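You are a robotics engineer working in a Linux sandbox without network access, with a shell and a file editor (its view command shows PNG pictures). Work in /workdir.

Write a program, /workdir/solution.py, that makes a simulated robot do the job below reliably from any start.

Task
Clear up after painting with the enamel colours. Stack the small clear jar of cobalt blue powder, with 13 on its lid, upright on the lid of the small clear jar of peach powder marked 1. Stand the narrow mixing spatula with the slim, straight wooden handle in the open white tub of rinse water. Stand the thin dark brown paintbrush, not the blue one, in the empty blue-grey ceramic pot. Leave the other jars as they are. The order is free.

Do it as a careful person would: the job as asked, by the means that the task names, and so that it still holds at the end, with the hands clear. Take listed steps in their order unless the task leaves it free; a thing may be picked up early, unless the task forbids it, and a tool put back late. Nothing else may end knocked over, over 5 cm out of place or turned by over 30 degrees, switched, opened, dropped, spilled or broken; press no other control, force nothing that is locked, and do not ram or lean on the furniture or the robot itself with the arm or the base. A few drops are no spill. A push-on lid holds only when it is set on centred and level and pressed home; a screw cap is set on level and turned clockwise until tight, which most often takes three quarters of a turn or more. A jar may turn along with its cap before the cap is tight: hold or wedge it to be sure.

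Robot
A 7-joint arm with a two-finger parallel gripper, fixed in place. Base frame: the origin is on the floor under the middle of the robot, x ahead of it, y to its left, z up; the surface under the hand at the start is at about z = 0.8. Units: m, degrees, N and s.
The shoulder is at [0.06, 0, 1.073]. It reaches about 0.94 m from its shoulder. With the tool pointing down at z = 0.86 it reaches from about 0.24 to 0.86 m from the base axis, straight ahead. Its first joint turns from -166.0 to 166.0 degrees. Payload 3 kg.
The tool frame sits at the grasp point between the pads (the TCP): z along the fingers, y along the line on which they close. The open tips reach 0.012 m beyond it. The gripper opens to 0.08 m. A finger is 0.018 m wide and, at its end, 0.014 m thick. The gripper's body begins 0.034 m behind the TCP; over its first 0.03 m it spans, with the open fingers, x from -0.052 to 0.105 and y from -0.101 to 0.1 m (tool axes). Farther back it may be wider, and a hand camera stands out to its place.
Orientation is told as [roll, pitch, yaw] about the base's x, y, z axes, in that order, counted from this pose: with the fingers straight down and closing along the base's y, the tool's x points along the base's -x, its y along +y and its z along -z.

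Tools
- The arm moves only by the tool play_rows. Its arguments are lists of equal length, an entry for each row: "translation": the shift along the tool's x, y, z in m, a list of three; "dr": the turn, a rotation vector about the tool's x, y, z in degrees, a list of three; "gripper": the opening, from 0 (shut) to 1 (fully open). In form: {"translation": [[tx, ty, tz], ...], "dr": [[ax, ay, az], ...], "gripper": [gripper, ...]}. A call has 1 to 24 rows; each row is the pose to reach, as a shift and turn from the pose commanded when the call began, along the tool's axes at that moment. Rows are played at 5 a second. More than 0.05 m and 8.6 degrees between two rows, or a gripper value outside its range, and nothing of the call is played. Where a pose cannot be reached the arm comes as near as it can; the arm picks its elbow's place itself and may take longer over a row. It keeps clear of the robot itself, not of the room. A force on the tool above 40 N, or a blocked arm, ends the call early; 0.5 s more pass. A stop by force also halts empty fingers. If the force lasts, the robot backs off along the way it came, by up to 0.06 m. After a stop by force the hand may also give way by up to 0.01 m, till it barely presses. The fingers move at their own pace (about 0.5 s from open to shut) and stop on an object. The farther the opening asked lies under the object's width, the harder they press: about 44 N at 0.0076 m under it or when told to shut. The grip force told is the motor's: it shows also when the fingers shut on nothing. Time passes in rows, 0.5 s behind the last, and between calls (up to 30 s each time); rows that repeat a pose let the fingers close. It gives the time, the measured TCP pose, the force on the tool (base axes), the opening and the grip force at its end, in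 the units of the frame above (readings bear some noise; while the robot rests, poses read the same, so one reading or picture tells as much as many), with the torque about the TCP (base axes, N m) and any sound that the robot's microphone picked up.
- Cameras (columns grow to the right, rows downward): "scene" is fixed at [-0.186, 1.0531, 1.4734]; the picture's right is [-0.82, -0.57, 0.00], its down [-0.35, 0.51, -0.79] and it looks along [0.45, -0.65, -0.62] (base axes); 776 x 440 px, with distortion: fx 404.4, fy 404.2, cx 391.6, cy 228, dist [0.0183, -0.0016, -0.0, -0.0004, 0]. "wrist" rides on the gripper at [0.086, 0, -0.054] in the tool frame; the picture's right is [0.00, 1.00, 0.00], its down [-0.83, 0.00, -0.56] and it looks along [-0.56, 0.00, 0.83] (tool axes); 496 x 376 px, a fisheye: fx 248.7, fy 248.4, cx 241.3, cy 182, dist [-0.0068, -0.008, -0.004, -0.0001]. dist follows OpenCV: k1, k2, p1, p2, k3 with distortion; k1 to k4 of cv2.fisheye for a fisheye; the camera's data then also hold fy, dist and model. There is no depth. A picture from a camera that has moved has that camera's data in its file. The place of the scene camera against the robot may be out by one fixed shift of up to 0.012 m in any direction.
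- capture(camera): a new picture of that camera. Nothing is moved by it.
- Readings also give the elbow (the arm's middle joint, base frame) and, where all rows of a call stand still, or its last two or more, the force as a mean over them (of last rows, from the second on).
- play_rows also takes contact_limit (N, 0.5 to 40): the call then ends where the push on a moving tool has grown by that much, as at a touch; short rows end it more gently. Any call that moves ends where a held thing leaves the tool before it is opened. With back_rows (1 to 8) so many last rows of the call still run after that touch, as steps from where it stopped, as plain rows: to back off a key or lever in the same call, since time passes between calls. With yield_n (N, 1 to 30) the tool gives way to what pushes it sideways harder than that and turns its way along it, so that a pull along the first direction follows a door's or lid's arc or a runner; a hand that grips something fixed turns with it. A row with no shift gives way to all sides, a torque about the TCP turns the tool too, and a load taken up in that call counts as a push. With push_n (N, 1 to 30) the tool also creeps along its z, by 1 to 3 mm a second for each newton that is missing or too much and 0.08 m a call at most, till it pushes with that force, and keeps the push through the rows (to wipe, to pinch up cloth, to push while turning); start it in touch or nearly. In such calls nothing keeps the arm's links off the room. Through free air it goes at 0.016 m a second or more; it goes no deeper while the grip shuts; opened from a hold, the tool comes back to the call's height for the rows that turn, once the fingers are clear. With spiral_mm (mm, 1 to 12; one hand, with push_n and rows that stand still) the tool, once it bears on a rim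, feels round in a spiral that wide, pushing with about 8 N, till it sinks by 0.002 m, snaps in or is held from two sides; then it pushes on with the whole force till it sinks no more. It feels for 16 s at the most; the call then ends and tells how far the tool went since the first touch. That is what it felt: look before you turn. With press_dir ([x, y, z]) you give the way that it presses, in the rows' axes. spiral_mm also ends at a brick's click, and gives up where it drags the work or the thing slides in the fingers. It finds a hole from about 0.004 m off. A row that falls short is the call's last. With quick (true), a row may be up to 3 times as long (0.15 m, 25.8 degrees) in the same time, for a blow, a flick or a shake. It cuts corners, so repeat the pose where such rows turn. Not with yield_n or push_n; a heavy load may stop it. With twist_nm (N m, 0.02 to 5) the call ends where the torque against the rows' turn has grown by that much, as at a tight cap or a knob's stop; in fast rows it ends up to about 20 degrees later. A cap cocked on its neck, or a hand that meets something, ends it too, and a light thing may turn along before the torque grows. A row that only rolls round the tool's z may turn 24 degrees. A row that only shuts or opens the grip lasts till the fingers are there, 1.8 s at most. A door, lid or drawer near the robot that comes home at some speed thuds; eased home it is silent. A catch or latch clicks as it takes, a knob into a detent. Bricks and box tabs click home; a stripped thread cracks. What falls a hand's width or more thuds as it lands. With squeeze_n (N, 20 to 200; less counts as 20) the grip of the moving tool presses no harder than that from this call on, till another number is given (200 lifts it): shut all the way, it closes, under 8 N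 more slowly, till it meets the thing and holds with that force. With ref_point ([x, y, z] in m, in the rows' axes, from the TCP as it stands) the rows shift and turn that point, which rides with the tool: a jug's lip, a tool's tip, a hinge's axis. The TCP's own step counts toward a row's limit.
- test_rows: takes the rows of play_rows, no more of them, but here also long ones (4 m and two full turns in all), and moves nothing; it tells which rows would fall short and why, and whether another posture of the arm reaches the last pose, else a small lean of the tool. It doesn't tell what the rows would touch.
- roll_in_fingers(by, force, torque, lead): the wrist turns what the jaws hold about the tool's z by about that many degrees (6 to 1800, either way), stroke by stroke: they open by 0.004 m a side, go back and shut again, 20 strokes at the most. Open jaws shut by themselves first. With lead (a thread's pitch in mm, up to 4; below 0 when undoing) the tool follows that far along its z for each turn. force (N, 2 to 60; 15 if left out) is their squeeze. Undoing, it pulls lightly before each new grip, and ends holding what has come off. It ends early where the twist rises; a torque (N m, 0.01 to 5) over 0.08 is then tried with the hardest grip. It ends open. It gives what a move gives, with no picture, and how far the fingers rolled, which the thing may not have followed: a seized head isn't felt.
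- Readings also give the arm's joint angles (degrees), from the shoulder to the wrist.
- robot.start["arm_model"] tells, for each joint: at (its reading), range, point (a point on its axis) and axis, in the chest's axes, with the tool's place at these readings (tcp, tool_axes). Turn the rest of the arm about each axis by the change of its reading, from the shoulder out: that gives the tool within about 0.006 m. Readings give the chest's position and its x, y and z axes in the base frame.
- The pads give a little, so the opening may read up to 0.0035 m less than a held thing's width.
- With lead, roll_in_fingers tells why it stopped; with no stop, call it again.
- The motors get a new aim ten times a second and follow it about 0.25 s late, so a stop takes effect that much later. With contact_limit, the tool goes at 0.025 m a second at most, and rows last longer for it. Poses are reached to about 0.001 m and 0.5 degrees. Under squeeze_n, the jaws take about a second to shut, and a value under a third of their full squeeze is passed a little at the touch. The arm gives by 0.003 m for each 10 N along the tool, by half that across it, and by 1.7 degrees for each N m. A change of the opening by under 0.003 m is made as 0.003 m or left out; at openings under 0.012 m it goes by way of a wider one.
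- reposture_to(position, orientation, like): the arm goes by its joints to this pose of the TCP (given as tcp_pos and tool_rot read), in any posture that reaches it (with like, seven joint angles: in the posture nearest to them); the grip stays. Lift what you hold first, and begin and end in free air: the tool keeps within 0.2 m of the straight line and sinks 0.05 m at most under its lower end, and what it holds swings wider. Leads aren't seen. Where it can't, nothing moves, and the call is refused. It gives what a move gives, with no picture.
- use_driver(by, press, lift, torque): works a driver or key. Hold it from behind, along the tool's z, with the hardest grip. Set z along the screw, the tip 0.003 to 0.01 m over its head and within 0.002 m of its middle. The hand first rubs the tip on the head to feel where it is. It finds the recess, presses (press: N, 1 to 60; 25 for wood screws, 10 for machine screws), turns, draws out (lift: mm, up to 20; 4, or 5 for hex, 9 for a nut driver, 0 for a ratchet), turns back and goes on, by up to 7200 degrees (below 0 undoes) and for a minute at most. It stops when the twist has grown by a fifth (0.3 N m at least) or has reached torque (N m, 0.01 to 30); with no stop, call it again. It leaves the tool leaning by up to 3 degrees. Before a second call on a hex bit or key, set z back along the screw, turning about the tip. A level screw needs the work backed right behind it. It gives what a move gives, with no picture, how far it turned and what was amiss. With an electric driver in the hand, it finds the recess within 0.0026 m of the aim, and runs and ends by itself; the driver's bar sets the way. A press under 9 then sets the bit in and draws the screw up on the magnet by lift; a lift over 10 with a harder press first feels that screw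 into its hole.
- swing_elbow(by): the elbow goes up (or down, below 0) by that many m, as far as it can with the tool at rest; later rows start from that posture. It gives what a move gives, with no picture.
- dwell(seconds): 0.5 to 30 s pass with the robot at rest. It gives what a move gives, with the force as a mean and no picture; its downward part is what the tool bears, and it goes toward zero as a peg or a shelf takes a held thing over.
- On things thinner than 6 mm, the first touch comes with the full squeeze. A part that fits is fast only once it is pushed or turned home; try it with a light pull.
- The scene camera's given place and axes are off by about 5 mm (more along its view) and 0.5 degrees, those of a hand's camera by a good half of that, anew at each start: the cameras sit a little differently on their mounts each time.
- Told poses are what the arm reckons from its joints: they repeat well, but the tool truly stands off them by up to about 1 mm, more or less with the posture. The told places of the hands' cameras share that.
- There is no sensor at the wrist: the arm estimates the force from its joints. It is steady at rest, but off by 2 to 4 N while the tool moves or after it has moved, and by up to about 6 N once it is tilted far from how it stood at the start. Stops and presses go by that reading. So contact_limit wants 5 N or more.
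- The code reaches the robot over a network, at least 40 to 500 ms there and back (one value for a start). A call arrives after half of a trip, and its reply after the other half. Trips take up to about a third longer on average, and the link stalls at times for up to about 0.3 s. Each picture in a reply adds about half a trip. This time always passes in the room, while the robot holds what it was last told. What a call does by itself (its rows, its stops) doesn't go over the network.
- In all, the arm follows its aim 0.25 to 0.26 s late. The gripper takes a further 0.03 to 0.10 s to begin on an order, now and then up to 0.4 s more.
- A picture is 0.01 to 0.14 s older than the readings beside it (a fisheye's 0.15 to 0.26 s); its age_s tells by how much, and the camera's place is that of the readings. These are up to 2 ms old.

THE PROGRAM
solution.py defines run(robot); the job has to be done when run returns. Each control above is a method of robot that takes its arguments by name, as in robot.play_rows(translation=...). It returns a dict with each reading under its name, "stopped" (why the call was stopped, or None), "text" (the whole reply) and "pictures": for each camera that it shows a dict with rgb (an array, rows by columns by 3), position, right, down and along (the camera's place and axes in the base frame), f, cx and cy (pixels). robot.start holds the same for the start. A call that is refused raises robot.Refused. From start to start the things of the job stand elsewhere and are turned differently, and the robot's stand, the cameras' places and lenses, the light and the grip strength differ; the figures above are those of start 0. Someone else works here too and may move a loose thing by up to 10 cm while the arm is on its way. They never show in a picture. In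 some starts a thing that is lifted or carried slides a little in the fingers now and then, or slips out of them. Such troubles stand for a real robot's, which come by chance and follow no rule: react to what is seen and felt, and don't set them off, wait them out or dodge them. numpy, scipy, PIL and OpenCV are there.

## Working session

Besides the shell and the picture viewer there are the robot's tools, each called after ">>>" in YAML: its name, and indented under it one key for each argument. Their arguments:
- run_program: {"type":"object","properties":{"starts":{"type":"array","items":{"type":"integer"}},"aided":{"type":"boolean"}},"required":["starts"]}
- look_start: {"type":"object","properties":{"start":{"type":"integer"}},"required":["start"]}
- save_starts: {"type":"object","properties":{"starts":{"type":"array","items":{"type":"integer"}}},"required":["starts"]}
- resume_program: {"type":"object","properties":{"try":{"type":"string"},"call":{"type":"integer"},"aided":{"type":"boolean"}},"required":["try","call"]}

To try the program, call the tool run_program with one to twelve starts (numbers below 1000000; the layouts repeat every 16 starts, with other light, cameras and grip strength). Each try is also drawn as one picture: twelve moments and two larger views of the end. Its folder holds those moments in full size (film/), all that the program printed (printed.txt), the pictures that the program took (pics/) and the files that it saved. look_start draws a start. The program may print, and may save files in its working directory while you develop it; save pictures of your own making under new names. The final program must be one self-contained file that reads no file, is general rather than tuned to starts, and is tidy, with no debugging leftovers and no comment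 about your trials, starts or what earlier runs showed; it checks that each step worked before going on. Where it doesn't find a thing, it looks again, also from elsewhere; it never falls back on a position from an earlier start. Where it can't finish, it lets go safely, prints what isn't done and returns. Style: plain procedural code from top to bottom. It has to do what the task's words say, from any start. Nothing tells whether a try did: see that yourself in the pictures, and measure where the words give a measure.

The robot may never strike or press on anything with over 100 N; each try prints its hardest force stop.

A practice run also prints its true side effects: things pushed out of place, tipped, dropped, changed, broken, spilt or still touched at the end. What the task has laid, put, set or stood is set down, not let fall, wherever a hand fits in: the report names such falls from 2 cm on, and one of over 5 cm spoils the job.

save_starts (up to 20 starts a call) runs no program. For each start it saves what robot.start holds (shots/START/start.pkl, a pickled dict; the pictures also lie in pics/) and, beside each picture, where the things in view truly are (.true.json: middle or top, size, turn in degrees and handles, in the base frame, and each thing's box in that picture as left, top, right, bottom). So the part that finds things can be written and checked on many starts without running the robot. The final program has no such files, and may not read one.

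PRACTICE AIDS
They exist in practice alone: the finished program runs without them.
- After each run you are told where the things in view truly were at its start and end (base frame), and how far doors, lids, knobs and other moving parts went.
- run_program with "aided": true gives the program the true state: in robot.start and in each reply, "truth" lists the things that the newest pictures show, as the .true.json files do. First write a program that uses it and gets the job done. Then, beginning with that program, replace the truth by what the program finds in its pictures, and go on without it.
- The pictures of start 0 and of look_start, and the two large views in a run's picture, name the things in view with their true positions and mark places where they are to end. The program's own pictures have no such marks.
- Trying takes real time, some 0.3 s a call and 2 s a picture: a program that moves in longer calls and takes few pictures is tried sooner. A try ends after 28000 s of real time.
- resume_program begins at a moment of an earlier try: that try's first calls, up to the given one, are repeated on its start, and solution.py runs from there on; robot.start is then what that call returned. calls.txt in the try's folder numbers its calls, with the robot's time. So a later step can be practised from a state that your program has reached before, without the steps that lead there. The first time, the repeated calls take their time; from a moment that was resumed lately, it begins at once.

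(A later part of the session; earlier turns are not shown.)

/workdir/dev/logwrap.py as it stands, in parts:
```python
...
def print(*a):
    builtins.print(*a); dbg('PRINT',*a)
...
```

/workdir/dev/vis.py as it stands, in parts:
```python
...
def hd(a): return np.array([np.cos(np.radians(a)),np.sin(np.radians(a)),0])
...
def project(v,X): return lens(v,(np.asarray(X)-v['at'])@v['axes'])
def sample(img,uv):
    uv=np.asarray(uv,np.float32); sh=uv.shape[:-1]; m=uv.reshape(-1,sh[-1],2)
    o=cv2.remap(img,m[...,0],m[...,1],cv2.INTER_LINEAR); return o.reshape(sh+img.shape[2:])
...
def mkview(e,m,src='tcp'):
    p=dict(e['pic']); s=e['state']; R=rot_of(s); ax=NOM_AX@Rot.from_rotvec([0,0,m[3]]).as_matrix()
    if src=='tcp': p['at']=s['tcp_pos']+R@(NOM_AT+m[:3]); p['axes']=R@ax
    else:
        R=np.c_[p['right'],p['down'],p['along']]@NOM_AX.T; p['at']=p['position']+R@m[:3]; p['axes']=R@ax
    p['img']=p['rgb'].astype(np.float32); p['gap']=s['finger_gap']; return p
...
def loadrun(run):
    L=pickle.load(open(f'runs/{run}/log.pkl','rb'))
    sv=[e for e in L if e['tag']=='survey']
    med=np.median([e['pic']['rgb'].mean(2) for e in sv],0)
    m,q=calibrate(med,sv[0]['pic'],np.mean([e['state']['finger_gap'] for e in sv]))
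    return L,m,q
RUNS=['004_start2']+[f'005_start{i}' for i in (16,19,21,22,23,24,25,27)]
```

>>> run_program:
  starts: [33,34,35,36,37,39,40,41,43,44,45,46]
  aided: true

```text
start 33: the program ran to its end; ended at 291 s after 178 calls; force stops 0; side effects: none; picture: runs/008_start33/film.png
truly, at the start (base frame, m): jar lid middle [0.533, 0.257, 0.815], turned -90.0 degrees; mixing spatula middle [0.415, 0.367, 0.804], turned -11.0 degrees; rinse water tub middle [0.67, -0.095, 0.844], turned -90.0 degrees; fine brush middle [0.585, 0.436, 0.803], turned -63.0 degrees; brush pot middle [0.416, 0.495, 0.842], turned -118.0 degrees
truly, at the end (base frame, m): cobalt blue powder jar middle [0.533, 0.258, 0.829], turned -90.0 degrees; jar lid middle [0.533, 0.257, 0.815], turned -90.0 degrees; mixing spatula middle [0.674, -0.09, 0.858], turned -128.0 degrees; rinse water tub middle [0.67, -0.095, 0.844], turned -90.0 degrees; fine brush middle [0.409, 0.516, 0.883], turned 113.0 degrees; brush pot middle [0.416, 0.495, 0.842], turned -118.0 degrees; clear flux jar lid middle [0.54, 0.565, 0.839], turned -90.0 degrees; clear flux jar middle [0.54, 0.565, 0.821], turned -90.0 degrees; steel burnisher middle [0.432, 0.649, 0.808], turned -80.0 degrees; eraser middle [0.615, 0.512, 0.805], turned -28.0 degrees; red enamel sifter middle [0.539, 0.688, 0.815], turned 145.0 degrees; blank white disc middle [0.625, 0.585, 0.801], turned -90.0 degrees; jar lid middle [0.533, 0.258, 0.834], turned -90.0 degrees; graphite box lid middle [0.678, 0.435, 0.809], turned -96.0 degrees; peach powder jar middle [0.533, 0.257, 0.809], turned -90.0 degrees; graphite stick box middle [0.678, 0.435, 0.807], turned -96.0 degrees
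truly, parts that move: scale tare key slides from 0 (shut) to 2 (open) mm: -0 at the start, -0 to -0 on the way, -0 at the end; scale power key slides from 0 (shut) to 2 (open) mm: -0 at the start, -0 to -0 on the way, -0 at the end; sprayer button slides from 0 (shut) to 4 (open) mm: -0 at the start, -0 to -0 on the way, -0 at the end

start 34: the program ran to its end; ended at 244 s after 182 calls; force stops 0; side effects: none; picture: runs/008_start34/film.png
truly, at the start (base frame, m): cobalt blue powder jar middle [0.611, 0.362, 0.809], turned -90.0 degrees; jar lid middle [0.533, 0.357, 0.815], turned -90.0 degrees; mixing spatula middle [0.354, 0.314, 0.804], turned -90.0 degrees; rinse water tub middle [0.819, 0.014, 0.844], turned 173.0 degrees; fine brush middle [0.585, 0.536, 0.803], turned -63.0 degrees; brush pot middle [0.463, 0.539, 0.842], turned 122.0 degrees; red paint pot lid middle [0.415, 0.09, 0.827], turned -90.0 degrees; powder spoon middle [0.4, 0.251, 0.803], turned -86.0 degrees; jar lid middle [0.531, 0.24, 0.815], turned -90.0 degrees; jar lid middle [0.528, 0.166, 0.815], turned -90.0 degrees; jar lid middle [0.541, 0.203, 0.815], turned -90.0 degrees; red paint pot middle [0.415, 0.09, 0.815], turned -90.0 degrees; jar lid middle [0.531, 0.278, 0.815], turned -90.0 degrees; pink powder jar middle [0.528, 0.166, 0.809], turned -90.0 degrees; leaf green paint pot lid middle [0.415, 0.034, 0.827], turned -90.0 degrees; jar lid middle [0.569, 0.234, 0.815], turned -90.0 degrees
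truly, at the end (base frame, m): cobalt blue powder jar middle [0.533, 0.358, 0.829], turned -90.0 degrees; jar lid middle [0.533, 0.357, 0.815], turned -90.0 degrees; mixing spatula middle [0.823, 0.019, 0.858], turned -119.0 degrees; rinse water tub middle [0.819, 0.014, 0.844], turned 173.0 degrees; fine brush middle [0.455, 0.559, 0.883], turned 109.0 degrees; brush pot middle [0.463, 0.539, 0.842], turned 122.0 degrees; clear flux jar lid middle [0.54, 0.665, 0.839], turned -90.0 degrees; clear flux jar middle [0.54, 0.665, 0.821], turned -90.0 degrees; jar lid middle [0.533, 0.358, 0.834], turned -90.0 degrees; eraser middle [0.615, 0.612, 0.805], turned -28.0 degrees; peach powder jar middle [0.533, 0.357, 0.809], turned -90.0 degrees; jar lid middle [0.571, 0.356, 0.815], turned -90.0 degrees; graphite box lid middle [0.678, 0.535, 0.809], turned -96.0 degrees; olive green powder jar middle [0.571, 0.356, 0.809], turned -90.0 degrees; jar lid middle [0.531, 0.317, 0.815], turned -90.0 degrees; blank white disc middle [0.625, 0.685, 0.801], turned -90.0 degrees
truly, parts that move: scale power key slides from 0 (shut) to 2 (open) mm: -0 at the start, -0 to -0 on the way, -0 at the end; timer start key slides from 0 (shut) to 2 (open) mm: -0 at the start, -0 to -0 on the way, -0 at the end; timer dial turns from 0 (shut) to 300 (open) degrees: 0 at the start, 0 to 0 on the way, 0 at the end; scale tare key slides from 0 (shut) to 2 (open) mm: -0 at the start, -0 to -0 on the way, -0 at the end; pipette bulb slides from 0 (shut) to 3 (open) mm: -0 at the start, -0 to -0 on the way, -0 at the end

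start 35: the program ran to its end; ended at 276 s after 182 calls; force stops 0; side effects: none; picture: runs/008_start35/film.png
truly, at the start (base frame, m): jar lid middle [0.483, 0.257, 0.815], turned -90.0 degrees; mixing spatula middle [0.338, 0.337, 0.804], turned 178.0 degrees; rinse water tub middle [0.729, -0.082, 0.844], turned -171.0 degrees; fine brush middle [0.535, 0.436, 0.803], turned -63.0 degrees; brush pot middle [0.356, 0.449, 0.842], turned -56.0 degrees; powder spoon middle [0.35, 0.151, 0.803], turned -86.0 degrees
truly, at the end (base frame, m): cobalt blue powder jar middle [0.482, 0.258, 0.829], turned -90.0 degrees; jar lid middle [0.483, 0.257, 0.815], turned -90.0 degrees; mixing spatula middle [0.733, -0.077, 0.858], turned -129.0 degrees; rinse water tub middle [0.729, -0.082, 0.844], turned -171.0 degrees; fine brush middle [0.346, 0.468, 0.883], turned 113.0 degrees; brush pot middle [0.356, 0.449, 0.842], turned -56.0 degrees; clear flux jar lid middle [0.49, 0.565, 0.839], turned -90.0 degrees; clear flux jar middle [0.49, 0.565, 0.821], turned -90.0 degrees; jar lid middle [0.482, 0.258, 0.834], turned -90.0 degrees; eraser middle [0.565, 0.512, 0.805], turned -28.0 degrees; steel burnisher middle [0.382, 0.649, 0.808], turned -80.0 degrees; peach powder jar middle [0.483, 0.257, 0.809], turned -90.0 degrees; jar lid middle [0.521, 0.257, 0.815], turned -90.0 degrees; jar lid middle [0.481, 0.217, 0.815], turned -90.0 degrees; olive green powder jar middle [0.521, 0.257, 0.809], turned -90.0 degrees; blank white disc middle [0.575, 0.585, 0.801], turned -90.0 degrees
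truly, parts that move: scale tare key slides from 0 (shut) to 2 (open) mm: -0 at the start, -0 to -0 on the way, -0 at the end; pipette bulb slides from 0 (shut) to 3 (open) mm: -0 at the start, -0 to -0 on the way, -0 at the end

start 36: the program ran to its end; ended at 299 s after 210 calls; force stops 0; side effects: none; picture: runs/008_start36/film.png
truly, at the start (base frame, m): jar lid middle [0.533, 0.357, 0.815], turned -90.0 degrees; mixing spatula middle [0.428, 0.436, 0.804], turned -173.0 degrees; rinse water tub middle [0.761, 0.019, 0.844], turned 77.0 degrees; fine brush middle [0.585, 0.536, 0.803], turned -63.0 degrees; brush pot middle [0.434, 0.526, 0.842], turned 120.0 degrees; sky blue paint pot lid middle [0.415, -0.022, 0.827], turned -90.0 degrees; leaf green paint pot lid middle [0.415, 0.034, 0.827], turned -90.0 degrees; red paint pot lid middle [0.415, 0.09, 0.827], turned -90.0 degrees; sky blue paint pot middle [0.415, -0.022, 0.815], turned -90.0 degrees; leaf green paint pot middle [0.415, 0.034, 0.815], turned -90.0 degrees; red paint pot middle [0.415, 0.09, 0.815], turned -90.0 degrees; blue mixing dish middle [0.525, -0.025, 0.81], turned -90.0 degrees; scale tare key middle [0.501, -0.148, 0.815], slid to -0.0 (shut 0.0, open 0.002); white mixing dish middle [0.55, 0.04, 0.81], turned -90.0 degrees; pocket scale middle [0.455, -0.18, 0.809], turned -90.0 degrees; scale power key middle [0.501, -0.212, 0.815], slid to -0.0 (shut 0.0, open 0.002)
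truly, at the end (base frame, m): cobalt blue powder jar middle [0.534, 0.357, 0.829], turned -90.0 degrees; jar lid middle [0.533, 0.357, 0.815], turned -90.0 degrees; rinse water tub middle [0.761, 0.019, 0.844], turned 77.0 degrees; fine brush middle [0.424, 0.545, 0.883], turned 115.0 degrees; brush pot middle [0.434, 0.526, 0.842], turned 120.0 degrees; clear flux jar lid middle [0.54, 0.665, 0.839], turned -90.0 degrees; jar lid middle [0.534, 0.357, 0.834], turned -90.0 degrees; clear flux jar middle [0.54, 0.665, 0.821], turned -90.0 degrees; peach powder jar middle [0.533, 0.357, 0.809], turned -90.0 degrees; eraser middle [0.615, 0.612, 0.805], turned -28.0 degrees; jar lid middle [0.571, 0.356, 0.815], turned -90.0 degrees; jar lid middle [0.531, 0.317, 0.815], turned -90.0 degrees; yellow powder jar middle [0.531, 0.317, 0.809], turned -90.0 degrees; jar lid middle [0.57, 0.318, 0.815], turned -90.0 degrees; graphite box lid middle [0.678, 0.535, 0.809], turned -96.0 degrees; powder spoon middle [0.4, 0.251, 0.803], turned -86.0 degrees
truly, parts that move: scale tare key slides from 0 (shut) to 2 (open) mm: -0 at the start, -0 to -0 on the way, -0 at the end; scale power key slides from 0 (shut) to 2 (open) mm: -0 at the start, -0 to -0 on the way, -0 at the end; timer dial turns from 0 (shut) to 300 (open) degrees: 0 at the start, 0 to 0 on the way, 0 at the end; timer start key slides from 0 (shut) to 2 (open) mm: -0 at the start, -0 to -0 on the way, -0 at the end; pencil tin lid turns from 0 (shut) to 110 (open) degrees: -0 at the start, -0 to -0 on the way, -0 at the end; pipette bulb slides from 0 (shut) to 3 (open) mm: -0 at the start, -0 to -0 on the way, -0 at the end

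start 37: the program ran to its end; ended at 247 s after 177 calls; force stops 0; side effects: none; picture: runs/008_start37/film.png
truly, at the start (base frame, m): jar lid middle [0.583, 0.257, 0.815], turned -90.0 degrees; mixing spatula middle [0.41, 0.202, 0.804], turned 99.0 degrees; rinse water tub middle [0.72, -0.095, 0.844], turned -90.0 degrees; fine brush middle [0.635, 0.436, 0.803], turned -63.0 degrees; brush pot middle [0.457, 0.516, 0.842], turned 177.0 degrees; steel burnisher middle [0.482, 0.649, 0.808], turned -80.0 degrees; clear flux jar lid middle [0.59, 0.565, 0.839], turned -90.0 degrees
truly, at the end (base frame, m): cobalt blue powder jar middle [0.583, 0.257, 0.829], turned -90.0 degrees; jar lid middle [0.583, 0.257, 0.815], turned -90.0 degrees; mixing spatula middle [0.723, -0.089, 0.858], turned -128.0 degrees; rinse water tub middle [0.72, -0.095, 0.844], turned -90.0 degrees; fine brush middle [0.45, 0.537, 0.883], turned 110.0 degrees; brush pot middle [0.457, 0.516, 0.842], turned 177.0 degrees; clear flux jar lid middle [0.59, 0.565, 0.839], turned -90.0 degrees; clear flux jar middle [0.59, 0.565, 0.821], turned -90.0 degrees; steel burnisher middle [0.482, 0.649, 0.808], turned -80.0 degrees; eraser middle [0.665, 0.512, 0.805], turned -28.0 degrees; red enamel sifter middle [0.589, 0.688, 0.815], turned 145.0 degrees; blank white disc middle [0.675, 0.585, 0.801], turned -90.0 degrees; jar lid middle [0.583, 0.257, 0.834], turned -90.0 degrees; sprayer button middle [0.75, 0.725, 0.966], slid to -0.0 (shut 0.0, open 0.004); leaf disc middle [0.705, 0.622, 0.801], turned -50.0 degrees; graphite box lid middle [0.728, 0.435, 0.809], turned -96.0 degrees
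truly, parts that move: scale tare key slides from 0 (shut) to 2 (open) mm: -0 at the start, -0 to -0 on the way, -0 at the end; scale power key slides from 0 (shut) to 2 (open) mm: -0 at the start, -0 to -0 on the way, -0 at the end; sprayer button slides from 0 (shut) to 4 (open) mm: -0 at the start, -0 to -0 on the way, -0 at the end

start 39: the program ran to its end; ended at 224 s after 182 calls; force stops 0; side effects: none; picture: runs/008_start39/film.png
truly, at the start (base frame, m): jar lid middle [0.483, 0.357, 0.815], turned -90.0 degrees; mixing spatula middle [0.414, 0.268, 0.804], turned 114.0 degrees; rinse water tub middle [0.584, 0.033, 0.844], turned -67.0 degrees; fine brush middle [0.535, 0.536, 0.803], turned -63.0 degrees; brush pot middle [0.437, 0.513, 0.842], turned -6.0 degrees; blue mixing dish middle [0.475, -0.025, 0.81], turned -90.0 degrees; sky blue paint pot lid middle [0.365, -0.022, 0.827], turned -90.0 degrees; white mixing dish middle [0.5, 0.04, 0.81], turned -90.0 degrees; leaf green paint pot lid middle [0.365, 0.034, 0.827], turned -90.0 degrees; scale tare key middle [0.451, -0.148, 0.815], slid to -0.0 (shut 0.0, open 0.002); sky blue paint pot middle [0.365, -0.022, 0.815], turned -90.0 degrees; red paint pot lid middle [0.365, 0.09, 0.827], turned -90.0 degrees; leaf green paint pot middle [0.365, 0.034, 0.815], turned -90.0 degrees; jar lid middle [0.56, 0.131, 0.815], turned -90.0 degrees; red paint pot middle [0.365, 0.09, 0.815], turned -90.0 degrees; scale power key middle [0.451, -0.212, 0.815], slid to -0.0 (shut 0.0, open 0.002)
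truly, at the end (base frame, m): cobalt blue powder jar middle [0.483, 0.357, 0.829], turned -90.0 degrees; jar lid middle [0.483, 0.357, 0.815], turned -90.0 degrees; mixing spatula middle [0.587, 0.039, 0.858], turned -118.0 degrees; rinse water tub middle [0.584, 0.033, 0.844], turned -66.0 degrees; fine brush middle [0.43, 0.534, 0.883], turned 114.0 degrees; brush pot middle [0.437, 0.513, 0.842], turned -6.0 degrees; clear flux jar lid middle [0.49, 0.665, 0.839], turned -90.0 degrees; jar lid middle [0.483, 0.357, 0.834], turned -90.0 degrees; clear flux jar middle [0.49, 0.665, 0.821], turned -90.0 degrees; jar lid middle [0.521, 0.357, 0.815], turned -90.0 degrees; eraser middle [0.565, 0.612, 0.805], turned -28.0 degrees; graphite box lid middle [0.628, 0.535, 0.809], turned -96.0 degrees; jar lid middle [0.481, 0.317, 0.815], turned -90.0 degrees; jar lid middle [0.52, 0.318, 0.815], turned -90.0 degrees; jar lid middle [0.559, 0.324, 0.815], turned -90.0 degrees; leaf green powder jar middle [0.52, 0.318, 0.809], turned -90.0 degrees
truly, parts that move: scale tare key slides from 0 (shut) to 2 (open) mm: -0 at the start, -0 to -0 on the way, -0 at the end; scale power key slides from 0 (shut) to 2 (open) mm: -0 at the start, -0 to -0 on the way, -0 at the end; pencil tin lid turns from 0 (shut) to 110 (open) degrees: -0 at the start, -0 to -0 on the way, -0 at the end; timer start key slides from 0 (shut) to 2 (open) mm: -0 at the start, -0 to -0 on the way, -0 at the end

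start 40: the program ran to its end; ended at 282 s after 215 calls; force stops 0; side effects: none; picture: runs/008_start40/film.png
truly, at the start (base frame, m): jar lid middle [0.16, 0.594, 0.815], turned -45.0 degrees; mixing spatula middle [0.12, 0.4, 0.804], turned -47.0 degrees; rinse water tub middle [0.464, 0.468, 0.844], turned 151.0 degrees; fine brush middle [0.07, 0.757, 0.803], turned -18.0 degrees; brush pot middle [-0.017, 0.699, 0.842], turned 37.0 degrees
truly, at the end (base frame, m): cobalt blue powder jar middle [0.161, 0.594, 0.829], turned -45.0 degrees; jar lid middle [0.16, 0.594, 0.815], turned -45.0 degrees; mixing spatula middle [0.461, 0.474, 0.858], turned -70.0 degrees; rinse water tub middle [0.464, 0.468, 0.844], turned 151.0 degrees; fine brush middle [-0.037, 0.708, 0.883], turned 157.0 degrees; brush pot middle [-0.017, 0.699, 0.842], turned 37.0 degrees; clear flux jar lid middle [-0.053, 0.817, 0.839], turned -45.0 degrees; clear flux jar middle [-0.053, 0.817, 0.821], turned -45.0 degrees; jar lid middle [0.161, 0.594, 0.834], turned -45.0 degrees; eraser middle [0.037, 0.832, 0.805], turned 17.0 degrees; graphite box lid middle [0.136, 0.822, 0.809], turned -51.0 degrees; jar lid middle [0.187, 0.621, 0.815], turned -45.0 degrees; peach powder jar middle [0.16, 0.594, 0.809], turned -45.0 degrees; olive green powder jar middle [0.187, 0.621, 0.809], turned -45.0 degrees; blank white disc middle [-0.007, 0.891, 0.801], turned -45.0 degrees; jar lid middle [0.187, 0.565, 0.815], turned -45.0 degrees
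truly, parts that move: timer dial turns from 0 (shut) to 300 (open) degrees: 0 at the start, 0 to 0 on the way, 0 at the end; timer start key slides from 0 (shut) to 2 (open) mm: -0 at the start, -0 to -0 on the way, -0 at the end; scale power key slides from 0 (shut) to 2 (open) mm: -0 at the start, -0 to -0 on the way, -0 at the end; scale tare key slides from 0 (shut) to 2 (open) mm: -0 at the start, -0 to -0 on the way, -0 at the end; pencil tin lid turns from 0 (shut) to 110 (open) degrees: -0 at the start, -0 to -0 on the way, -0 at the end

start 41: the program ran to its end; ended at 344 s after 222 calls; force stops 0; side effects: none; picture: runs/008_start41/film.png
truly, at the start (base frame, m): cobalt blue powder jar middle [0.611, 0.262, 0.809], turned -90.0 degrees; jar lid middle [0.533, 0.257, 0.815], turned -90.0 degrees; mixing spatula middle [0.368, 0.148, 0.804], turned -92.0 degrees; rinse water tub middle [0.767, -0.088, 0.844], turned 140.0 degrees; fine brush middle [0.585, 0.436, 0.803], turned -63.0 degrees; brush pot middle [0.431, 0.461, 0.842], turned 66.0 degrees; jar lid middle [0.531, 0.217, 0.815], turned -90.0 degrees; jar lid middle [0.571, 0.257, 0.815], turned -90.0 degrees; jar lid middle [0.57, 0.218, 0.815], turned -90.0 degrees; jar lid middle [0.531, 0.179, 0.815], turned -90.0 degrees; peach powder jar middle [0.533, 0.257, 0.809], turned -90.0 degrees; yellow powder jar middle [0.531, 0.217, 0.809], turned -90.0 degrees; jar lid middle [0.569, 0.173, 0.815], turned -90.0 degrees; jar lid middle [0.611, 0.262, 0.815], turned -90.0 degrees; olive green powder jar middle [0.571, 0.257, 0.809], turned -90.0 degrees; jar lid middle [0.609, 0.224, 0.815], turned -90.0 degrees
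truly, at the end (base frame, m): cobalt blue powder jar middle [0.533, 0.257, 0.829], turned -90.0 degrees; jar lid middle [0.533, 0.257, 0.815], turned -90.0 degrees; mixing spatula middle [0.365, 0.148, 0.804], turned -92.0 degrees; rinse water tub middle [0.767, -0.088, 0.844], turned 140.0 degrees; fine brush middle [0.423, 0.481, 0.883], turned 112.0 degrees; brush pot middle [0.431, 0.461, 0.842], turned 66.0 degrees; clear flux jar lid middle [0.54, 0.565, 0.839], turned -90.0 degrees; clear flux jar middle [0.54, 0.565, 0.821], turned -90.0 degrees; eraser middle [0.615, 0.512, 0.805], turned -28.0 degrees; jar lid middle [0.533, 0.257, 0.834], turned -90.0 degrees; steel burnisher middle [0.432, 0.649, 0.808], turned -80.0 degrees; peach powder jar middle [0.533, 0.257, 0.809], turned -90.0 degrees; jar lid middle [0.571, 0.257, 0.815], turned -90.0 degrees; blank white disc middle [0.625, 0.585, 0.801], turned -90.0 degrees; graphite box lid middle [0.678, 0.435, 0.809], turned -96.0 degrees; red enamel sifter middle [0.539, 0.688, 0.815], turned 145.0 degrees
truly, parts that move: timer dial turns from 0 (shut) to 300 (open) degrees: 0 at the start, 0 to 0 on the way, 0 at the end; timer start key slides from 0 (shut) to 2 (open) mm: -0 at the start, -0 to -0 on the way, -0 at the end; scale power key slides from 0 (shut) to 2 (open) mm: -0 at the start, -0 to -0 on the way, -0 at the end; scale tare key slides from 0 (shut) to 2 (open) mm: -0 at the start, -0 to -0 on the way, -0 at the end; sprayer button slides from 0 (shut) to 4 (open) mm: -0 at the start, -0 to -0 on the way, -0 at the end; pipette bulb slides from 0 (shut) to 3 (open) mm: -0 at the start, -0 to -0 on the way, -0 at the end

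start 43: the program ran to its end; ended at 290 s after 177 calls; force stops 0; side effects: none; picture: runs/008_start43/film.png
truly, at the start (base frame, m): cobalt blue powder jar middle [0.247, 0.688, 0.809], turned -45.0 degrees; jar lid middle [0.195, 0.629, 0.815], turned -45.0 degrees; mixing spatula middle [0.343, 0.392, 0.804], turned -39.0 degrees; rinse water tub middle [0.501, 0.506, 0.844], turned -164.0 degrees; fine brush middle [0.105, 0.793, 0.803], turned -18.0 degrees; brush pot middle [0.035, 0.624, 0.842], turned -124.0 degrees; powder spoon middle [0.176, 0.46, 0.803], turned -41.0 degrees
truly, at the end (base frame, m): cobalt blue powder jar middle [0.196, 0.63, 0.829], turned -45.0 degrees; jar lid middle [0.195, 0.629, 0.815], turned -45.0 degrees; mixing spatula middle [0.499, 0.513, 0.858], turned -71.0 degrees; rinse water tub middle [0.501, 0.506, 0.844], turned -164.0 degrees; fine brush middle [0.017, 0.636, 0.883], turned 153.0 degrees; brush pot middle [0.035, 0.624, 0.842], turned -124.0 degrees; jar lid middle [0.196, 0.63, 0.834], turned -45.0 degrees; peach powder jar middle [0.195, 0.629, 0.809], turned -45.0 degrees; jar lid middle [0.222, 0.6, 0.815], turned -45.0 degrees; jar lid middle [0.223, 0.656, 0.815], turned -45.0 degrees; yellow powder jar middle [0.222, 0.6, 0.809], turned -45.0 degrees; powder spoon middle [0.176, 0.46, 0.803], turned -41.0 degrees; olive green powder jar middle [0.223, 0.656, 0.809], turned -45.0 degrees; clear flux jar lid middle [-0.018, 0.852, 0.839], turned -45.0 degrees; jar lid middle [0.249, 0.628, 0.815], turned -45.0 degrees; jar lid middle [0.249, 0.572, 0.815], turned -45.0 degrees
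truly, parts that move: timer dial turns from 0 (shut) to 300 (open) degrees: 0 at the start, 0 to 0 on the way, 0 at the end; timer start key slides from 0 (shut) to 2 (open) mm: -0 at the start, -0 to -0 on the way, -0 at the end; scale power key slides from 0 (shut) to 2 (open) mm: -0 at the start, -0 to -0 on the way, -0 at the end; scale tare key slides from 0 (shut) to 2 (open) mm: -0 at the start, -0 to -0 on the way, -0 at the end

start 44: the program ran to its end; ended at 217 s after 177 calls; force stops 0; side effects: none; picture: runs/008_start44/film.png
truly, at the start (base frame, m): cobalt blue powder jar middle [0.561, 0.362, 0.809], turned -90.0 degrees; jar lid middle [0.483, 0.357, 0.815], turned -90.0 degrees; mixing spatula middle [0.387, 0.367, 0.804], turned -30.0 degrees; rinse water tub middle [0.597, 0.027, 0.844], turned 44.0 degrees; fine brush middle [0.535, 0.536, 0.803], turned -63.0 degrees; brush pot middle [0.417, 0.541, 0.842], turned -68.0 degrees; powder spoon middle [0.35, 0.251, 0.803], turned -86.0 degrees; peach powder jar middle [0.483, 0.357, 0.809], turned -90.0 degrees; jar lid middle [0.481, 0.317, 0.815], turned -90.0 degrees; yellow powder jar middle [0.481, 0.317, 0.809], turned -90.0 degrees; jar lid middle [0.521, 0.357, 0.815], turned -90.0 degrees; jar lid middle [0.481, 0.278, 0.815], turned -90.0 degrees; clear flux jar lid middle [0.49, 0.665, 0.839], turned -90.0 degrees; olive green powder jar middle [0.521, 0.357, 0.809], turned -90.0 degrees; orange powder jar middle [0.481, 0.278, 0.809], turned -90.0 degrees; jar lid middle [0.52, 0.318, 0.815], turned -90.0 degrees
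truly, at the end (base frame, m): cobalt blue powder jar middle [0.483, 0.358, 0.829], turned -90.0 degrees; jar lid middle [0.483, 0.357, 0.815], turned -90.0 degrees; mixing spatula middle [0.6, 0.033, 0.858], turned -119.0 degrees; rinse water tub middle [0.597, 0.027, 0.844], turned 44.0 degrees; fine brush middle [0.409, 0.561, 0.883], turned 115.0 degrees; brush pot middle [0.417, 0.541, 0.842], turned -68.0 degrees; clear flux jar lid middle [0.49, 0.665, 0.839], turned -90.0 degrees; clear flux jar middle [0.49, 0.665, 0.821], turned -90.0 degrees; jar lid middle [0.483, 0.358, 0.834], turned -90.0 degrees; eraser middle [0.565, 0.612, 0.805], turned -28.0 degrees; peach powder jar middle [0.483, 0.357, 0.809], turned -90.0 degrees; jar lid middle [0.521, 0.357, 0.815], turned -90.0 degrees; graphite box lid middle [0.628, 0.535, 0.809], turned -96.0 degrees; olive green powder jar middle [0.521, 0.357, 0.809], turned -90.0 degrees; jar lid middle [0.481, 0.317, 0.815], turned -90.0 degrees; blank white disc middle [0.575, 0.685, 0.801], turned -90.0 degrees
truly, parts that move: timer dial turns from 0 (shut) to 300 (open) degrees: 0 at the start, 0 to 0 on the way, 0 at the end; pencil tin lid turns from 0 (shut) to 110 (open) degrees: -0 at the start, -0 to -0 on the way, -0 at the end; timer start key slides from 0 (shut) to 2 (open) mm: -0 at the start, -0 to -0 on the way, -0 at the end; scale power key slides from 0 (shut) to 2 (open) mm: -0 at the start, -0 to -0 on the way, -0 at the end; scale tare key slides from 0 (shut) to 2 (open) mm: -0 at the start, -0 to -0 on the way, -0 at the end

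start 45: the program ran to its end; ended at 236 s after 177 calls; force stops 0; side effects: none; picture: runs/008_start45/film.png
truly, at the start (base frame, m): cobalt blue powder jar middle [0.212, 0.653, 0.809], turned -45.0 degrees; jar lid middle [0.16, 0.594, 0.815], turned -45.0 degrees; mixing spatula middle [0.329, 0.335, 0.804], turned 139.0 degrees; rinse water tub middle [0.56, 0.509, 0.844], turned -26.0 degrees; fine brush middle [0.07, 0.757, 0.803], turned -18.0 degrees; brush pot middle [0.001, 0.524, 0.842], turned 131.0 degrees; leaf green paint pot lid middle [0.305, 0.282, 0.827], turned -45.0 degrees; red paint pot lid middle [0.265, 0.322, 0.827], turned -45.0 degrees; sky blue paint pot lid middle [0.344, 0.243, 0.827], turned -45.0 degrees; leaf green paint pot middle [0.305, 0.282, 0.815], turned -45.0 degrees; red paint pot middle [0.265, 0.322, 0.815], turned -45.0 degrees; sky blue paint pot middle [0.344, 0.243, 0.815], turned -45.0 degrees; blue mixing dish middle [0.424, 0.318, 0.81], turned -45.0 degrees; white mixing dish middle [0.396, 0.382, 0.81], turned -45.0 degrees; jar lid middle [0.291, 0.455, 0.815], turned -45.0 degrees; jar lid middle [0.275, 0.491, 0.815], turned -45.0 degrees
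truly, at the end (base frame, m): cobalt blue powder jar middle [0.161, 0.594, 0.829], turned -45.0 degrees; jar lid middle [0.159, 0.594, 0.815], turned -45.0 degrees; mixing spatula middle [0.56, 0.516, 0.858], turned -80.0 degrees; rinse water tub middle [0.56, 0.509, 0.844], turned -26.0 degrees; fine brush middle [-0.019, 0.534, 0.883], turned 155.0 degrees; brush pot middle [0.001, 0.524, 0.842], turned 131.0 degrees; jar lid middle [0.161, 0.594, 0.834], turned -45.0 degrees; powder spoon middle [0.14, 0.425, 0.803], turned -41.0 degrees; peach powder jar middle [0.159, 0.594, 0.809], turned -45.0 degrees; jar lid middle [0.187, 0.565, 0.815], turned -45.0 degrees; yellow powder jar middle [0.187, 0.565, 0.809], turned -45.0 degrees; jar lid middle [0.187, 0.621, 0.815], turned -45.0 degrees; jar lid middle [0.214, 0.537, 0.815], turned -45.0 degrees; jar lid middle [0.214, 0.592, 0.815], turned -45.0 degrees; olive green powder jar middle [0.187, 0.621, 0.809], turned -45.0 degrees; orange powder jar middle [0.214, 0.537, 0.809], turned -45.0 degrees
truly, parts that move: timer dial turns from 0 (shut) to 300 (open) degrees: 0 at the start, 0 to 0 on the way, 0 at the end; timer start key slides from 0 (shut) to 2 (open) mm: -0 at the start, -0 to -0 on the way, -0 at the end; scale power key slides from 0 (shut) to 2 (open) mm: -0 at the start, -0 to -0 on the way, -0 at the end; scale tare key slides from 0 (shut) to 2 (open) mm: -0 at the start, -0 to -0 on the way, -0 at the end; pipette bulb slides from 0 (shut) to 3 (open) mm: -0 at the start, -0 to -0 on the way, -0 at the end

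start 46: the program ran to its end; ended at 319 s after 239 calls; force stops 0; side effects: none; picture: runs/008_start46/film.png
truly, at the start (base frame, m): cobalt blue powder jar middle [0.247, 0.618, 0.809], turned -45.0 degrees; jar lid middle [0.195, 0.558, 0.815], turned -45.0 degrees; mixing spatula middle [0.156, 0.365, 0.804], turned -47.0 degrees; rinse water tub middle [0.599, 0.475, 0.844], turned 135.0 degrees; fine brush middle [0.105, 0.722, 0.803], turned -18.0 degrees; brush pot middle [0.039, 0.646, 0.842], turned 176.0 degrees; powder spoon middle [0.176, 0.39, 0.803], turned -41.0 degrees; jar lid middle [0.222, 0.53, 0.815], turned -45.0 degrees; peach powder jar middle [0.195, 0.558, 0.809], turned -45.0 degrees; yellow powder jar middle [0.222, 0.53, 0.809], turned -45.0 degrees; jar lid middle [0.249, 0.502, 0.815], turned -45.0 degrees; jar lid middle [0.222, 0.586, 0.815], turned -45.0 degrees; jar lid middle [0.249, 0.557, 0.815], turned -45.0 degrees; olive green powder jar middle [0.222, 0.586, 0.809], turned -45.0 degrees; jar lid middle [0.276, 0.475, 0.815], turned -45.0 degrees; jar lid middle [0.279, 0.525, 0.815], turned -45.0 degrees
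truly, at the end (base frame, m): cobalt blue powder jar middle [0.195, 0.558, 0.829], turned -45.0 degrees; jar lid middle [0.195, 0.558, 0.815], turned -45.0 degrees; mixing spatula middle [0.597, 0.482, 0.858], turned -79.0 degrees; rinse water tub middle [0.599, 0.476, 0.844], turned 135.0 degrees; fine brush middle [0.019, 0.655, 0.883], turned 153.0 degrees; brush pot middle [0.039, 0.646, 0.842], turned 176.0 degrees; clear flux jar lid middle [-0.018, 0.781, 0.839], turned -45.0 degrees; jar lid middle [0.195, 0.558, 0.834], turned -45.0 degrees; clear flux jar middle [-0.018, 0.781, 0.821], turned -45.0 degrees; eraser middle [0.073, 0.797, 0.805], turned 17.0 degrees; jar lid middle [0.222, 0.586, 0.815], turned -45.0 degrees; peach powder jar middle [0.195, 0.558, 0.809], turned -45.0 degrees; graphite box lid middle [0.172, 0.787, 0.809], turned -51.0 degrees; olive green powder jar middle [0.222, 0.586, 0.809], turned -45.0 degrees; jar lid middle [0.222, 0.53, 0.815], turned -45.0 degrees; jar lid middle [0.249, 0.557, 0.815], turned -45.0 degrees
truly, parts that move: timer dial turns from 0 (shut) to 300 (open) degrees: 0 at the start, 0 to 0 on the way, 0 at the end; timer start key slides from 0 (shut) to 2 (open) mm: -0 at the start, -0 to -0 on the way, -0 at the end; scale power key slides from 0 (shut) to 2 (open) mm: -0 at the start, -0 to -0 on the way, -0 at the end; scale tare key slides from 0 (shut) to 2 (open) mm: -0 at the start, -0 to -0 on the way, -0 at the end; pipette bulb slides from 0 (shut) to 3 (open) mm: -0 at the start, -0 to -0 on the way, -0 at the end
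```

```bash
cd /workdir; cat > dev/summ.py <<'E'
import sys,re,numpy as np
for f in sys.argv[1:]:
    print('==',f); last=None; prev=''; tag=''
    for l in open(f+'/log.txt'):
        l=l.rstrip()
        m=re.match(r'\s+held (.*?) \[(.*?)\]',l)
        if re.match(r'\s*\d+\.\d (play|repos)',l): prev=l
        if m:
            v=np.array(m.group(2).split(),float)
            if last is None or last[0]!=m.group(1) or np.linalg.norm(v-last[1])>2.5: print('  ',l.strip()[:75],'@',' '.join(prev.split()[:3])[-26:]); last=(m.group(1),v)
        elif '!!' in l and 'changed by as much' in l: pass
        elif 'TIP' in l: print('   TIP',np.round(np.array(l[5:-1].split(),float)*1000))
        elif 'MOVED' in l and re.search(r'0\.8(58|83)\]',l): pass
        elif any(w in l for w in ('!!','MOVED','FAILED','REFUSED','Trace','Error','PRINT','NOTE')): print('  ',l.strip()[:150],'@',' '.join(prev.split()[:3])[-26:]); last=None
E
python dev/summ.py runs/008*
```

```text
== runs/008_start33
   held mixing spatula [50.9 -1.2 23.9] yaw -2.0 tilt 0 [0.8, 0.808] @ 76.4 play_ stand:161
   TIP [-7. -9. -2.]
   held cobalt blue powder jar [1.6 0.1 6.3] yaw -90.0 tilt 0 [0.8, 0.818] @ 169.3 play_ stack:204
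   held fine brush [31.3 -0.4 19.5] yaw -63.0 tilt 8 [0.798, 0.808] @ 244.1 play_ stand:161
   TIP [  5. -11.   0.]
== runs/008_start34
   MOVED mixing spatula [0.354, 0.314, 0.804] -90.0 -> [0.357, 0.255, 0.804] -91.0 0 @ 54.0 play_ stand:155
   MOVED mixing spatula [0.357, 0.255, 0.804] -91.0 -> [0.357, 0.252, 0.804] -91.0 0 @ 54.0 play_ stand:155
   held mixing spatula [37.   1.  20.6] yaw -91.0 tilt 0 [0.8, 0.808] @ 66.4 play_ stand:161
   TIP [ -6. -10.   1.]
   held cobalt blue powder jar [1.7 0.8 6.8] yaw -90.0 tilt 0 [0.8, 0.818] @ 144.9 play_ stack:204
   held fine brush [31.3 -0.3 20.4] yaw -63.0 tilt 9 [0.798, 0.807] @ 206.0 play_ stand:161
   TIP [  6. -10.  -1.]
== runs/008_start35
   MOVED mixing spatula [0.338, 0.337, 0.804] 178.0 -> [0.382, 0.275, 0.804] 179.0 0 @ 61.8 play_ stand:155
   held mixing spatula [36.6 -0.2 20.2] yaw 179.0 tilt 0 [0.8, 0.808] @ 76.4 play_ stand:161
   held mixing spatula [33.9 -0.  25.1] yaw -127.0 tilt 20 [0.947, 1.002] @ 88.0 play_ stand:170
   TIP [-7. -9.  2.]
   held cobalt blue powder jar [2.4 1.3 6.8] yaw -90.0 tilt 0 [0.8, 0.818] @ 162.6 play_ stack:204
   held fine brush [30.6  0.  19.4] yaw -63.0 tilt 10 [0.798, 0.808] @ 231.8 play_ stand:161
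   held fine brush [27.7  0.5 19.1] yaw 95.0 tilt 18 [0.948, 1.002] @ 244.1 play_ stand:170
   TIP [  6. -10.  -2.]
== runs/008_start36
   held mixing spatula [52.4 -0.  24.1] yaw 178.0 tilt 0 [0.8, 0.809] @ 65.8 play_ stand:161
   held mixing spatula [52.5 -0.7 27. ] yaw -119.0 tilt 18 [0.949, 0.997] @ 77.3 play_ stand:170
   TIP [ -4. -10.   2.]
   held cobalt blue powder jar [ 1.9 -0.5  6.6] yaw -90.0 tilt 0 [0.8, 0.818] @ 147.8 play_ stack:204
   held fine brush [31.1 -0.  19.2] yaw -63.0 tilt 8 [0.798, 0.808] @ 213.5 play_ stand:161
   !! stopped in row 5: the held thing left the tool; the commanded pose is now the measured one ['stopped in row 5: the held thing left the tool; the co @ 218.7 play_ stand:166
   MOVED fine brush [0.585, 0.536, 0.828] -63.0 -> [0.593, 0.526, 0.803] -62.0 27 @ 218.7 play_ stand:166
   FAILED @ 220.2 play_ stand:167
   held fine brush [30.6  0.8 19.5] yaw -62.0 tilt 25 [0.798, 0.808] @ 257.6 play_ stand:161
   held fine brush [31.4 -1.1 21.1] yaw 94.0 tilt 31 [0.944, 1.002] @ 269.2 play_ stand:170
   TIP [  5. -11.   1.]
== runs/008_start37
   held mixing spatula [37.4  0.3 20.6] yaw 99.0 tilt 0 [0.8, 0.808] @ 66.0 play_ stand:161
   held mixing spatula [36.7  0.2 23.9] yaw -128.0 tilt 19 [0.95, 1.001] @ 76.5 play_ stand:170
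   TIP [ -7. -10.   3.]
   held cobalt blue powder jar [ 2.9 -0.2  6.4] yaw -90.0 tilt 0 [0.8, 0.818] @ 144.7 play_ stack:204
   held fine brush [31.  -0.4 19.8] yaw -63.0 tilt 8 [0.798, 0.808] @ 207.0 play_ stand:161
   TIP [  5. -10.   0.]
== runs/008_start39
   MOVED mixing spatula [0.414, 0.268, 0.804] 114.0 -> [0.369, 0.349, 0.804] 114.0 0 @ 48.5 play_ stand:155
   held mixing spatula [35.8  0.2 20.4] yaw 114.0 tilt 0 [0.8, 0.808] @ 60.3 play_ stand:161
   held mixing spatula [35.6 -0.1 25.1] yaw -117.0 tilt 18 [0.949, 1.0] @ 69.7 play_ stand:170
   TIP [ -5. -11.   2.]
   held cobalt blue powder jar [ 1.8 -0.4  6.7] yaw -90.0 tilt 0 [0.8, 0.818] @ 131.4 play_ stack:204
   held fine brush [31.1 -0.1 19.9] yaw -62.0 tilt 8 [0.798, 0.808] @ 188.2 play_ stand:161
   TIP [  5. -10.   1.]
== runs/008_start40
   MOVED mixing spatula [0.12, 0.4, 0.804] -47.0 -> [0.087, 0.42, 0.804] -46.0 0 @ 53.6 play_ stand:155
   held mixing spatula [36.7 -0.1 20.4] yaw -46.0 tilt 0 [0.8, 0.808] @ 65.9 play_ stand:161
   TIP [  4. -11.   1.]
   held cobalt blue powder jar [3.2 0.  6.9] yaw -45.0 tilt 0 [0.8, 0.818] @ 141.8 play_ stack:204
   held fine brush [31.4 -0.2 19.9] yaw -18.0 tilt 10 [0.798, 0.808] @ 203.0 play_ stand:161
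   !! stopped in row 5: the held thing left the tool; the commanded pose is now the measured one ['stopped in row 5: the held thing left the tool; the co @ 207.8 play_ stand:166
   MOVED fine brush [0.07, 0.757, 0.825] -18.0 -> [0.081, 0.754, 0.803] -18.0 10 @ 207.8 play_ stand:166
   FAILED @ 209.1 play_ stand:167
   held fine brush [30.9 -0.3 19.9] yaw -18.0 tilt 9 [0.798, 0.807] @ 243.7 play_ stand:161
   TIP [11. -5.  0.]
== runs/008_start41
   held mixing spatula [34.4  0.5 27.2] yaw -92.0 tilt 0 [0.8, 0.808] @ 74.2 play_ stand:161
   MOVED powder spoon [0.4, 0.151, 0.803] -86.0 -> [0.397, 0.151, 0.803] -86.0 0 @ 74.2 play_ stand:161
   held mixing spatula [34.4  0.5 27.2] yaw -92.0 tilt 0 [0.8, 0.808] @ 75.5 play_ stand:161
   !! stopped in row 2: the held thing left the tool; the commanded pose is now the measured one ['stopped in row 2: the held thing left the tool; the co @ 77.1 play_ stand:164
   held mixing spatula [31.8  1.3 36.6] yaw -92.0 tilt 0 [0.8, 0.808] @ 77.1 play_ stand:164
   FAILED @ 79.0 play_ stand:165
   held mixing spatula [34.9  0.7 27.9] yaw -92.0 tilt 0 [0.8, 0.808] @ 121.9 play_ stand:161
   MOVED powder spoon [0.397, 0.151, 0.803] -86.0 -> [0.393, 0.152, 0.803] -86.0 0 @ 121.9 play_ stand:161
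   held mixing spatula [34.9  0.7 27.9] yaw -92.0 tilt 0 [0.8, 0.808] @ 123.2 play_ stand:161
   held mixing spatula [28.8  0.6 51.3] yaw -92.0 tilt 0 [0.8, 0.808] @ 125.6 play_ stand:164
   FAILED @ 128.0 play_ stand:165
   held mixing spatula [35.3  0.  27.2] yaw -92.0 tilt 0 [0.8, 0.808] @ 170.1 play_ stand:161
   MOVED powder spoon [0.393, 0.152, 0.803] -86.0 -> [0.39, 0.152, 0.803] -86.0 0 @ 170.1 play_ stand:161
   held mixing spatula [35.4  0.1 27.2] yaw -92.0 tilt 0 [0.8, 0.808] @ 171.3 play_ stand:161
   !! stopped in row 2: the held thing left the tool; the commanded pose is now the measured one ['stopped in row 2: the held thing left the tool; the co @ 172.9 play_ stand:164
   held mixing spatula [32.8  1.5 37.1] yaw -92.0 tilt 0 [0.8, 0.808] @ 172.9 play_ stand:164
   FAILED @ 175.1 play_ stand:165
   held cobalt blue powder jar [ 3.1 -0.5  6.5] yaw -90.0 tilt 0 [0.8, 0.818] @ 226.2 play_ stack:204
   held fine brush [30.5 -0.2 19.9] yaw -63.0 tilt 10 [0.798, 0.808] @ 298.6 play_ stand:161
   TIP [  5. -10.   0.]
== runs/008_start43
   held mixing spatula [37.1 -0.3 20.5] yaw -39.0 tilt 0 [0.8, 0.808] @ 76.1 play_ stand:161
   TIP [  4. -11.  -1.]
   held cobalt blue powder jar [ 2.4 -0.9  6.4] yaw -45.0 tilt 0 [0.8, 0.818] @ 167.4 play_ stack:204
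   held fine brush [31.4  0.2 19.2] yaw -18.0 tilt 8 [0.798, 0.808] @ 242.6 play_ stand:161
   TIP [10. -5. -0.]
== runs/008_start44
   held mixing spatula [36.8  0.2 20.7] yaw -30.0 tilt 0 [0.8, 0.808] @ 53.7 play_ stand:161
   TIP [ -5. -10.   2.]
   held cobalt blue powder jar [2.1 0.8 6.6] yaw -90.0 tilt 0 [0.8, 0.818] @ 124.7 play_ stack:204
   held fine brush [31.1 -0.6 20.1] yaw -63.0 tilt 8 [0.798, 0.808] @ 180.7 play_ stand:161
   TIP [  5. -10.  -0.]
== runs/008_start45
   held mixing spatula [35.9  0.2 20.8] yaw 139.0 tilt 0 [0.8, 0.808] @ 60.2 play_ stand:161
   held mixing spatula [33.1  0.2 31.2] yaw -75.0 tilt 26 [0.936, 1.002] @ 70.7 play_ stand:170
   TIP [  3. -12.   4.]
   held cobalt blue powder jar [ 2.9 -0.7  6.7] yaw -45.0 tilt 0 [0.8, 0.818] @ 136.8 play_ stack:204
   held fine brush [30.9 -0.  21. ] yaw -18.0 tilt 10 [0.798, 0.808] @ 197.4 play_ stand:161
   held fine brush [33.6 -0.5 20.2] yaw 156.0 tilt 76 [0.841, 1.02] @ 216.2 play_ stand:175
   TIP [10. -4.  2.]
== runs/008_start46
   held mixing spatula [34.9  0.1 27.1] yaw -47.0 tilt 0 [0.8, 0.808] @ 60.1 play_ stand:161
   !! stopped in row 2: the held thing left the tool; the commanded pose is now the measured one ['stopped in row 2: the held thing left the tool; the co @ 62.3 play_ stand:164
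   held mixing spatula [31.8  0.  35.8] yaw -47.0 tilt 0 [0.8, 0.808] @ 62.3 play_ stand:164
   FAILED @ 63.6 play_ stand:165
   held mixing spatula [34.3  4.9 27.7] yaw -44.0 tilt 0 [0.8, 0.808] @ 98.7 play_ stand:161
   held mixing spatula [27.7  4.7 51.2] yaw -44.0 tilt 0 [0.8, 0.808] @ 101.7 play_ stand:164
   FAILED @ 103.8 play_ stand:165
   held mixing spatula [36.3 -0.  20.3] yaw -44.0 tilt 0 [0.8, 0.808] @ 139.6 play_ stand:161
   TIP [  3. -11.   1.]
   held cobalt blue powder jar [ 2.3 -0.5  6.9] yaw -45.0 tilt 0 [0.8, 0.818] @ 218.3 play_ stack:204
   held fine brush [30.7 -0.4 19.9] yaw -18.0 tilt 7 [0.798, 0.808] @ 279.8 play_ stand:161
   TIP [10. -6.  1.]
```

```bash
cd /workdir; sed -i "s/^RUNS=.*/import glob,os\nRUNS=sorted(os.path.basename(p) for p in glob.glob('runs\/00[78]_*'))/" dev/vis.py; cat > dev/t.py <<'E'
import sys; sys.path.insert(0,'dev')
from vis import *
rows=[]
names=set()
def strip(v,c,yaw,z,L=0.11,W=0.016,res=0.0006):
    u=np.arange(-L,L,res); w=np.arange(-W,W,res)
    P=np.array([c[0],c[1],z])+u[None,:,None]*hd(yaw)+w[:,None,None]*hd(yaw+90)
    return sample(v['img'],project(v,P))
for run in RUNS[:15:2]:
    L,m,q=loadrun(run); row=[]
    print(run,np.round(m*1000,1),np.round(q,2))
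    for e in L: names|=set(e['known'])
    for tag,n in (('fine brush far','fine brush'),('fine brush hover','fine brush'),('mixing spatula far','mixing spatula'),('mixing spatula hover','mixing spatula')):
        e=[e for e in L if e['tag']==tag][0]; t=e['known'][n]
        row.append(strip(mkview(e,m),t['centre'],t['yaw'],0.803 if 'brush' in n else 0.806))
    rows.append(np.vstack([np.hstack(row[:2]),np.hstack(row[2:])]))
print(sorted(names))
im=np.vstack(rows); Image.fromarray(np.clip(im*1.4,0,255).astype(np.uint8)).resize((im.shape[1]*2,im.shape[0]*2),Image.BICUBIC).save('view/a.png')
E
python dev/t.py
```

```text
007_start32 [0.6 0.9 1.8 0.5] [0.76 0.79 0.78 0.83]
007_start42 [ 1.9 -0.3 -3.6  2.8] [0.64 0.77 0.68 0.77]
008_start34 [-0.1 -0.2  5.8  0.4] [0.85 0.9  0.83 0.93]
008_start36 [ 3.7 -2.4 -0.3 -3.2] [0.66 0.88 0.79 0.88]
008_start39 [ 4.1  2.6 -1.4  4.3] [0.7  0.77 0.55 0.82]
008_start41 [ 2.1 -2.4  1.   0.5] [0.84 0.96 0.91 1.  ]
008_start44 [ 1.1 -0.8  1.9  0.1] [0.72 0.87 0.73 0.92]
008_start46 [-1.1  5.1  4.   0.1] [0.65 0.89 0.86 1.  ]
['black powder jar', 'blank white disc', 'blue mixing dish', 'brush pot', 'clear flux jar', 'clear flux jar lid', 'cobalt blue powder jar', 'color chart', 'diamond stencil', 'distilled water bottle', 'distilled water bottle lid', 'eraser', 'fine brush', 'firing timer', 'flower disc', 'graphite box lid', 'graphite pencil', 'graphite stick box', 'grey powder jar', 'leaf disc', 'leaf green paint pot', 'leaf green paint pot lid', 'leaf green powder jar', 'maroon powder jar', 'mixing spatula', 'olive green powder jar', 'orange powder jar', 'paint palette', 'peach powder jar', 'pencil tin', 'pencil tin lid', 'pink powder jar', 'pipette', 'pipette bulb', 'plum powder jar', 'pocket scale', 'powder spoon', 'purple cloth', 'purple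 powder jar', 'reading glasses', 'red enamel sifter', 'red paint pot', 'red paint pot lid', 'red powder jar', 'rinse water tub', 'scale power key', 'scale tare key', 'sky blue paint pot', 'sky blue paint pot lid', 'sponge', 'sprayer button', 'steel burnisher', 'tan powder jar', 'teal powder jar', 'timer dial', 'timer start key', 'violet blue powder jar', 'white mixing dish', 'white powder jar', 'yellow powder jar']
```

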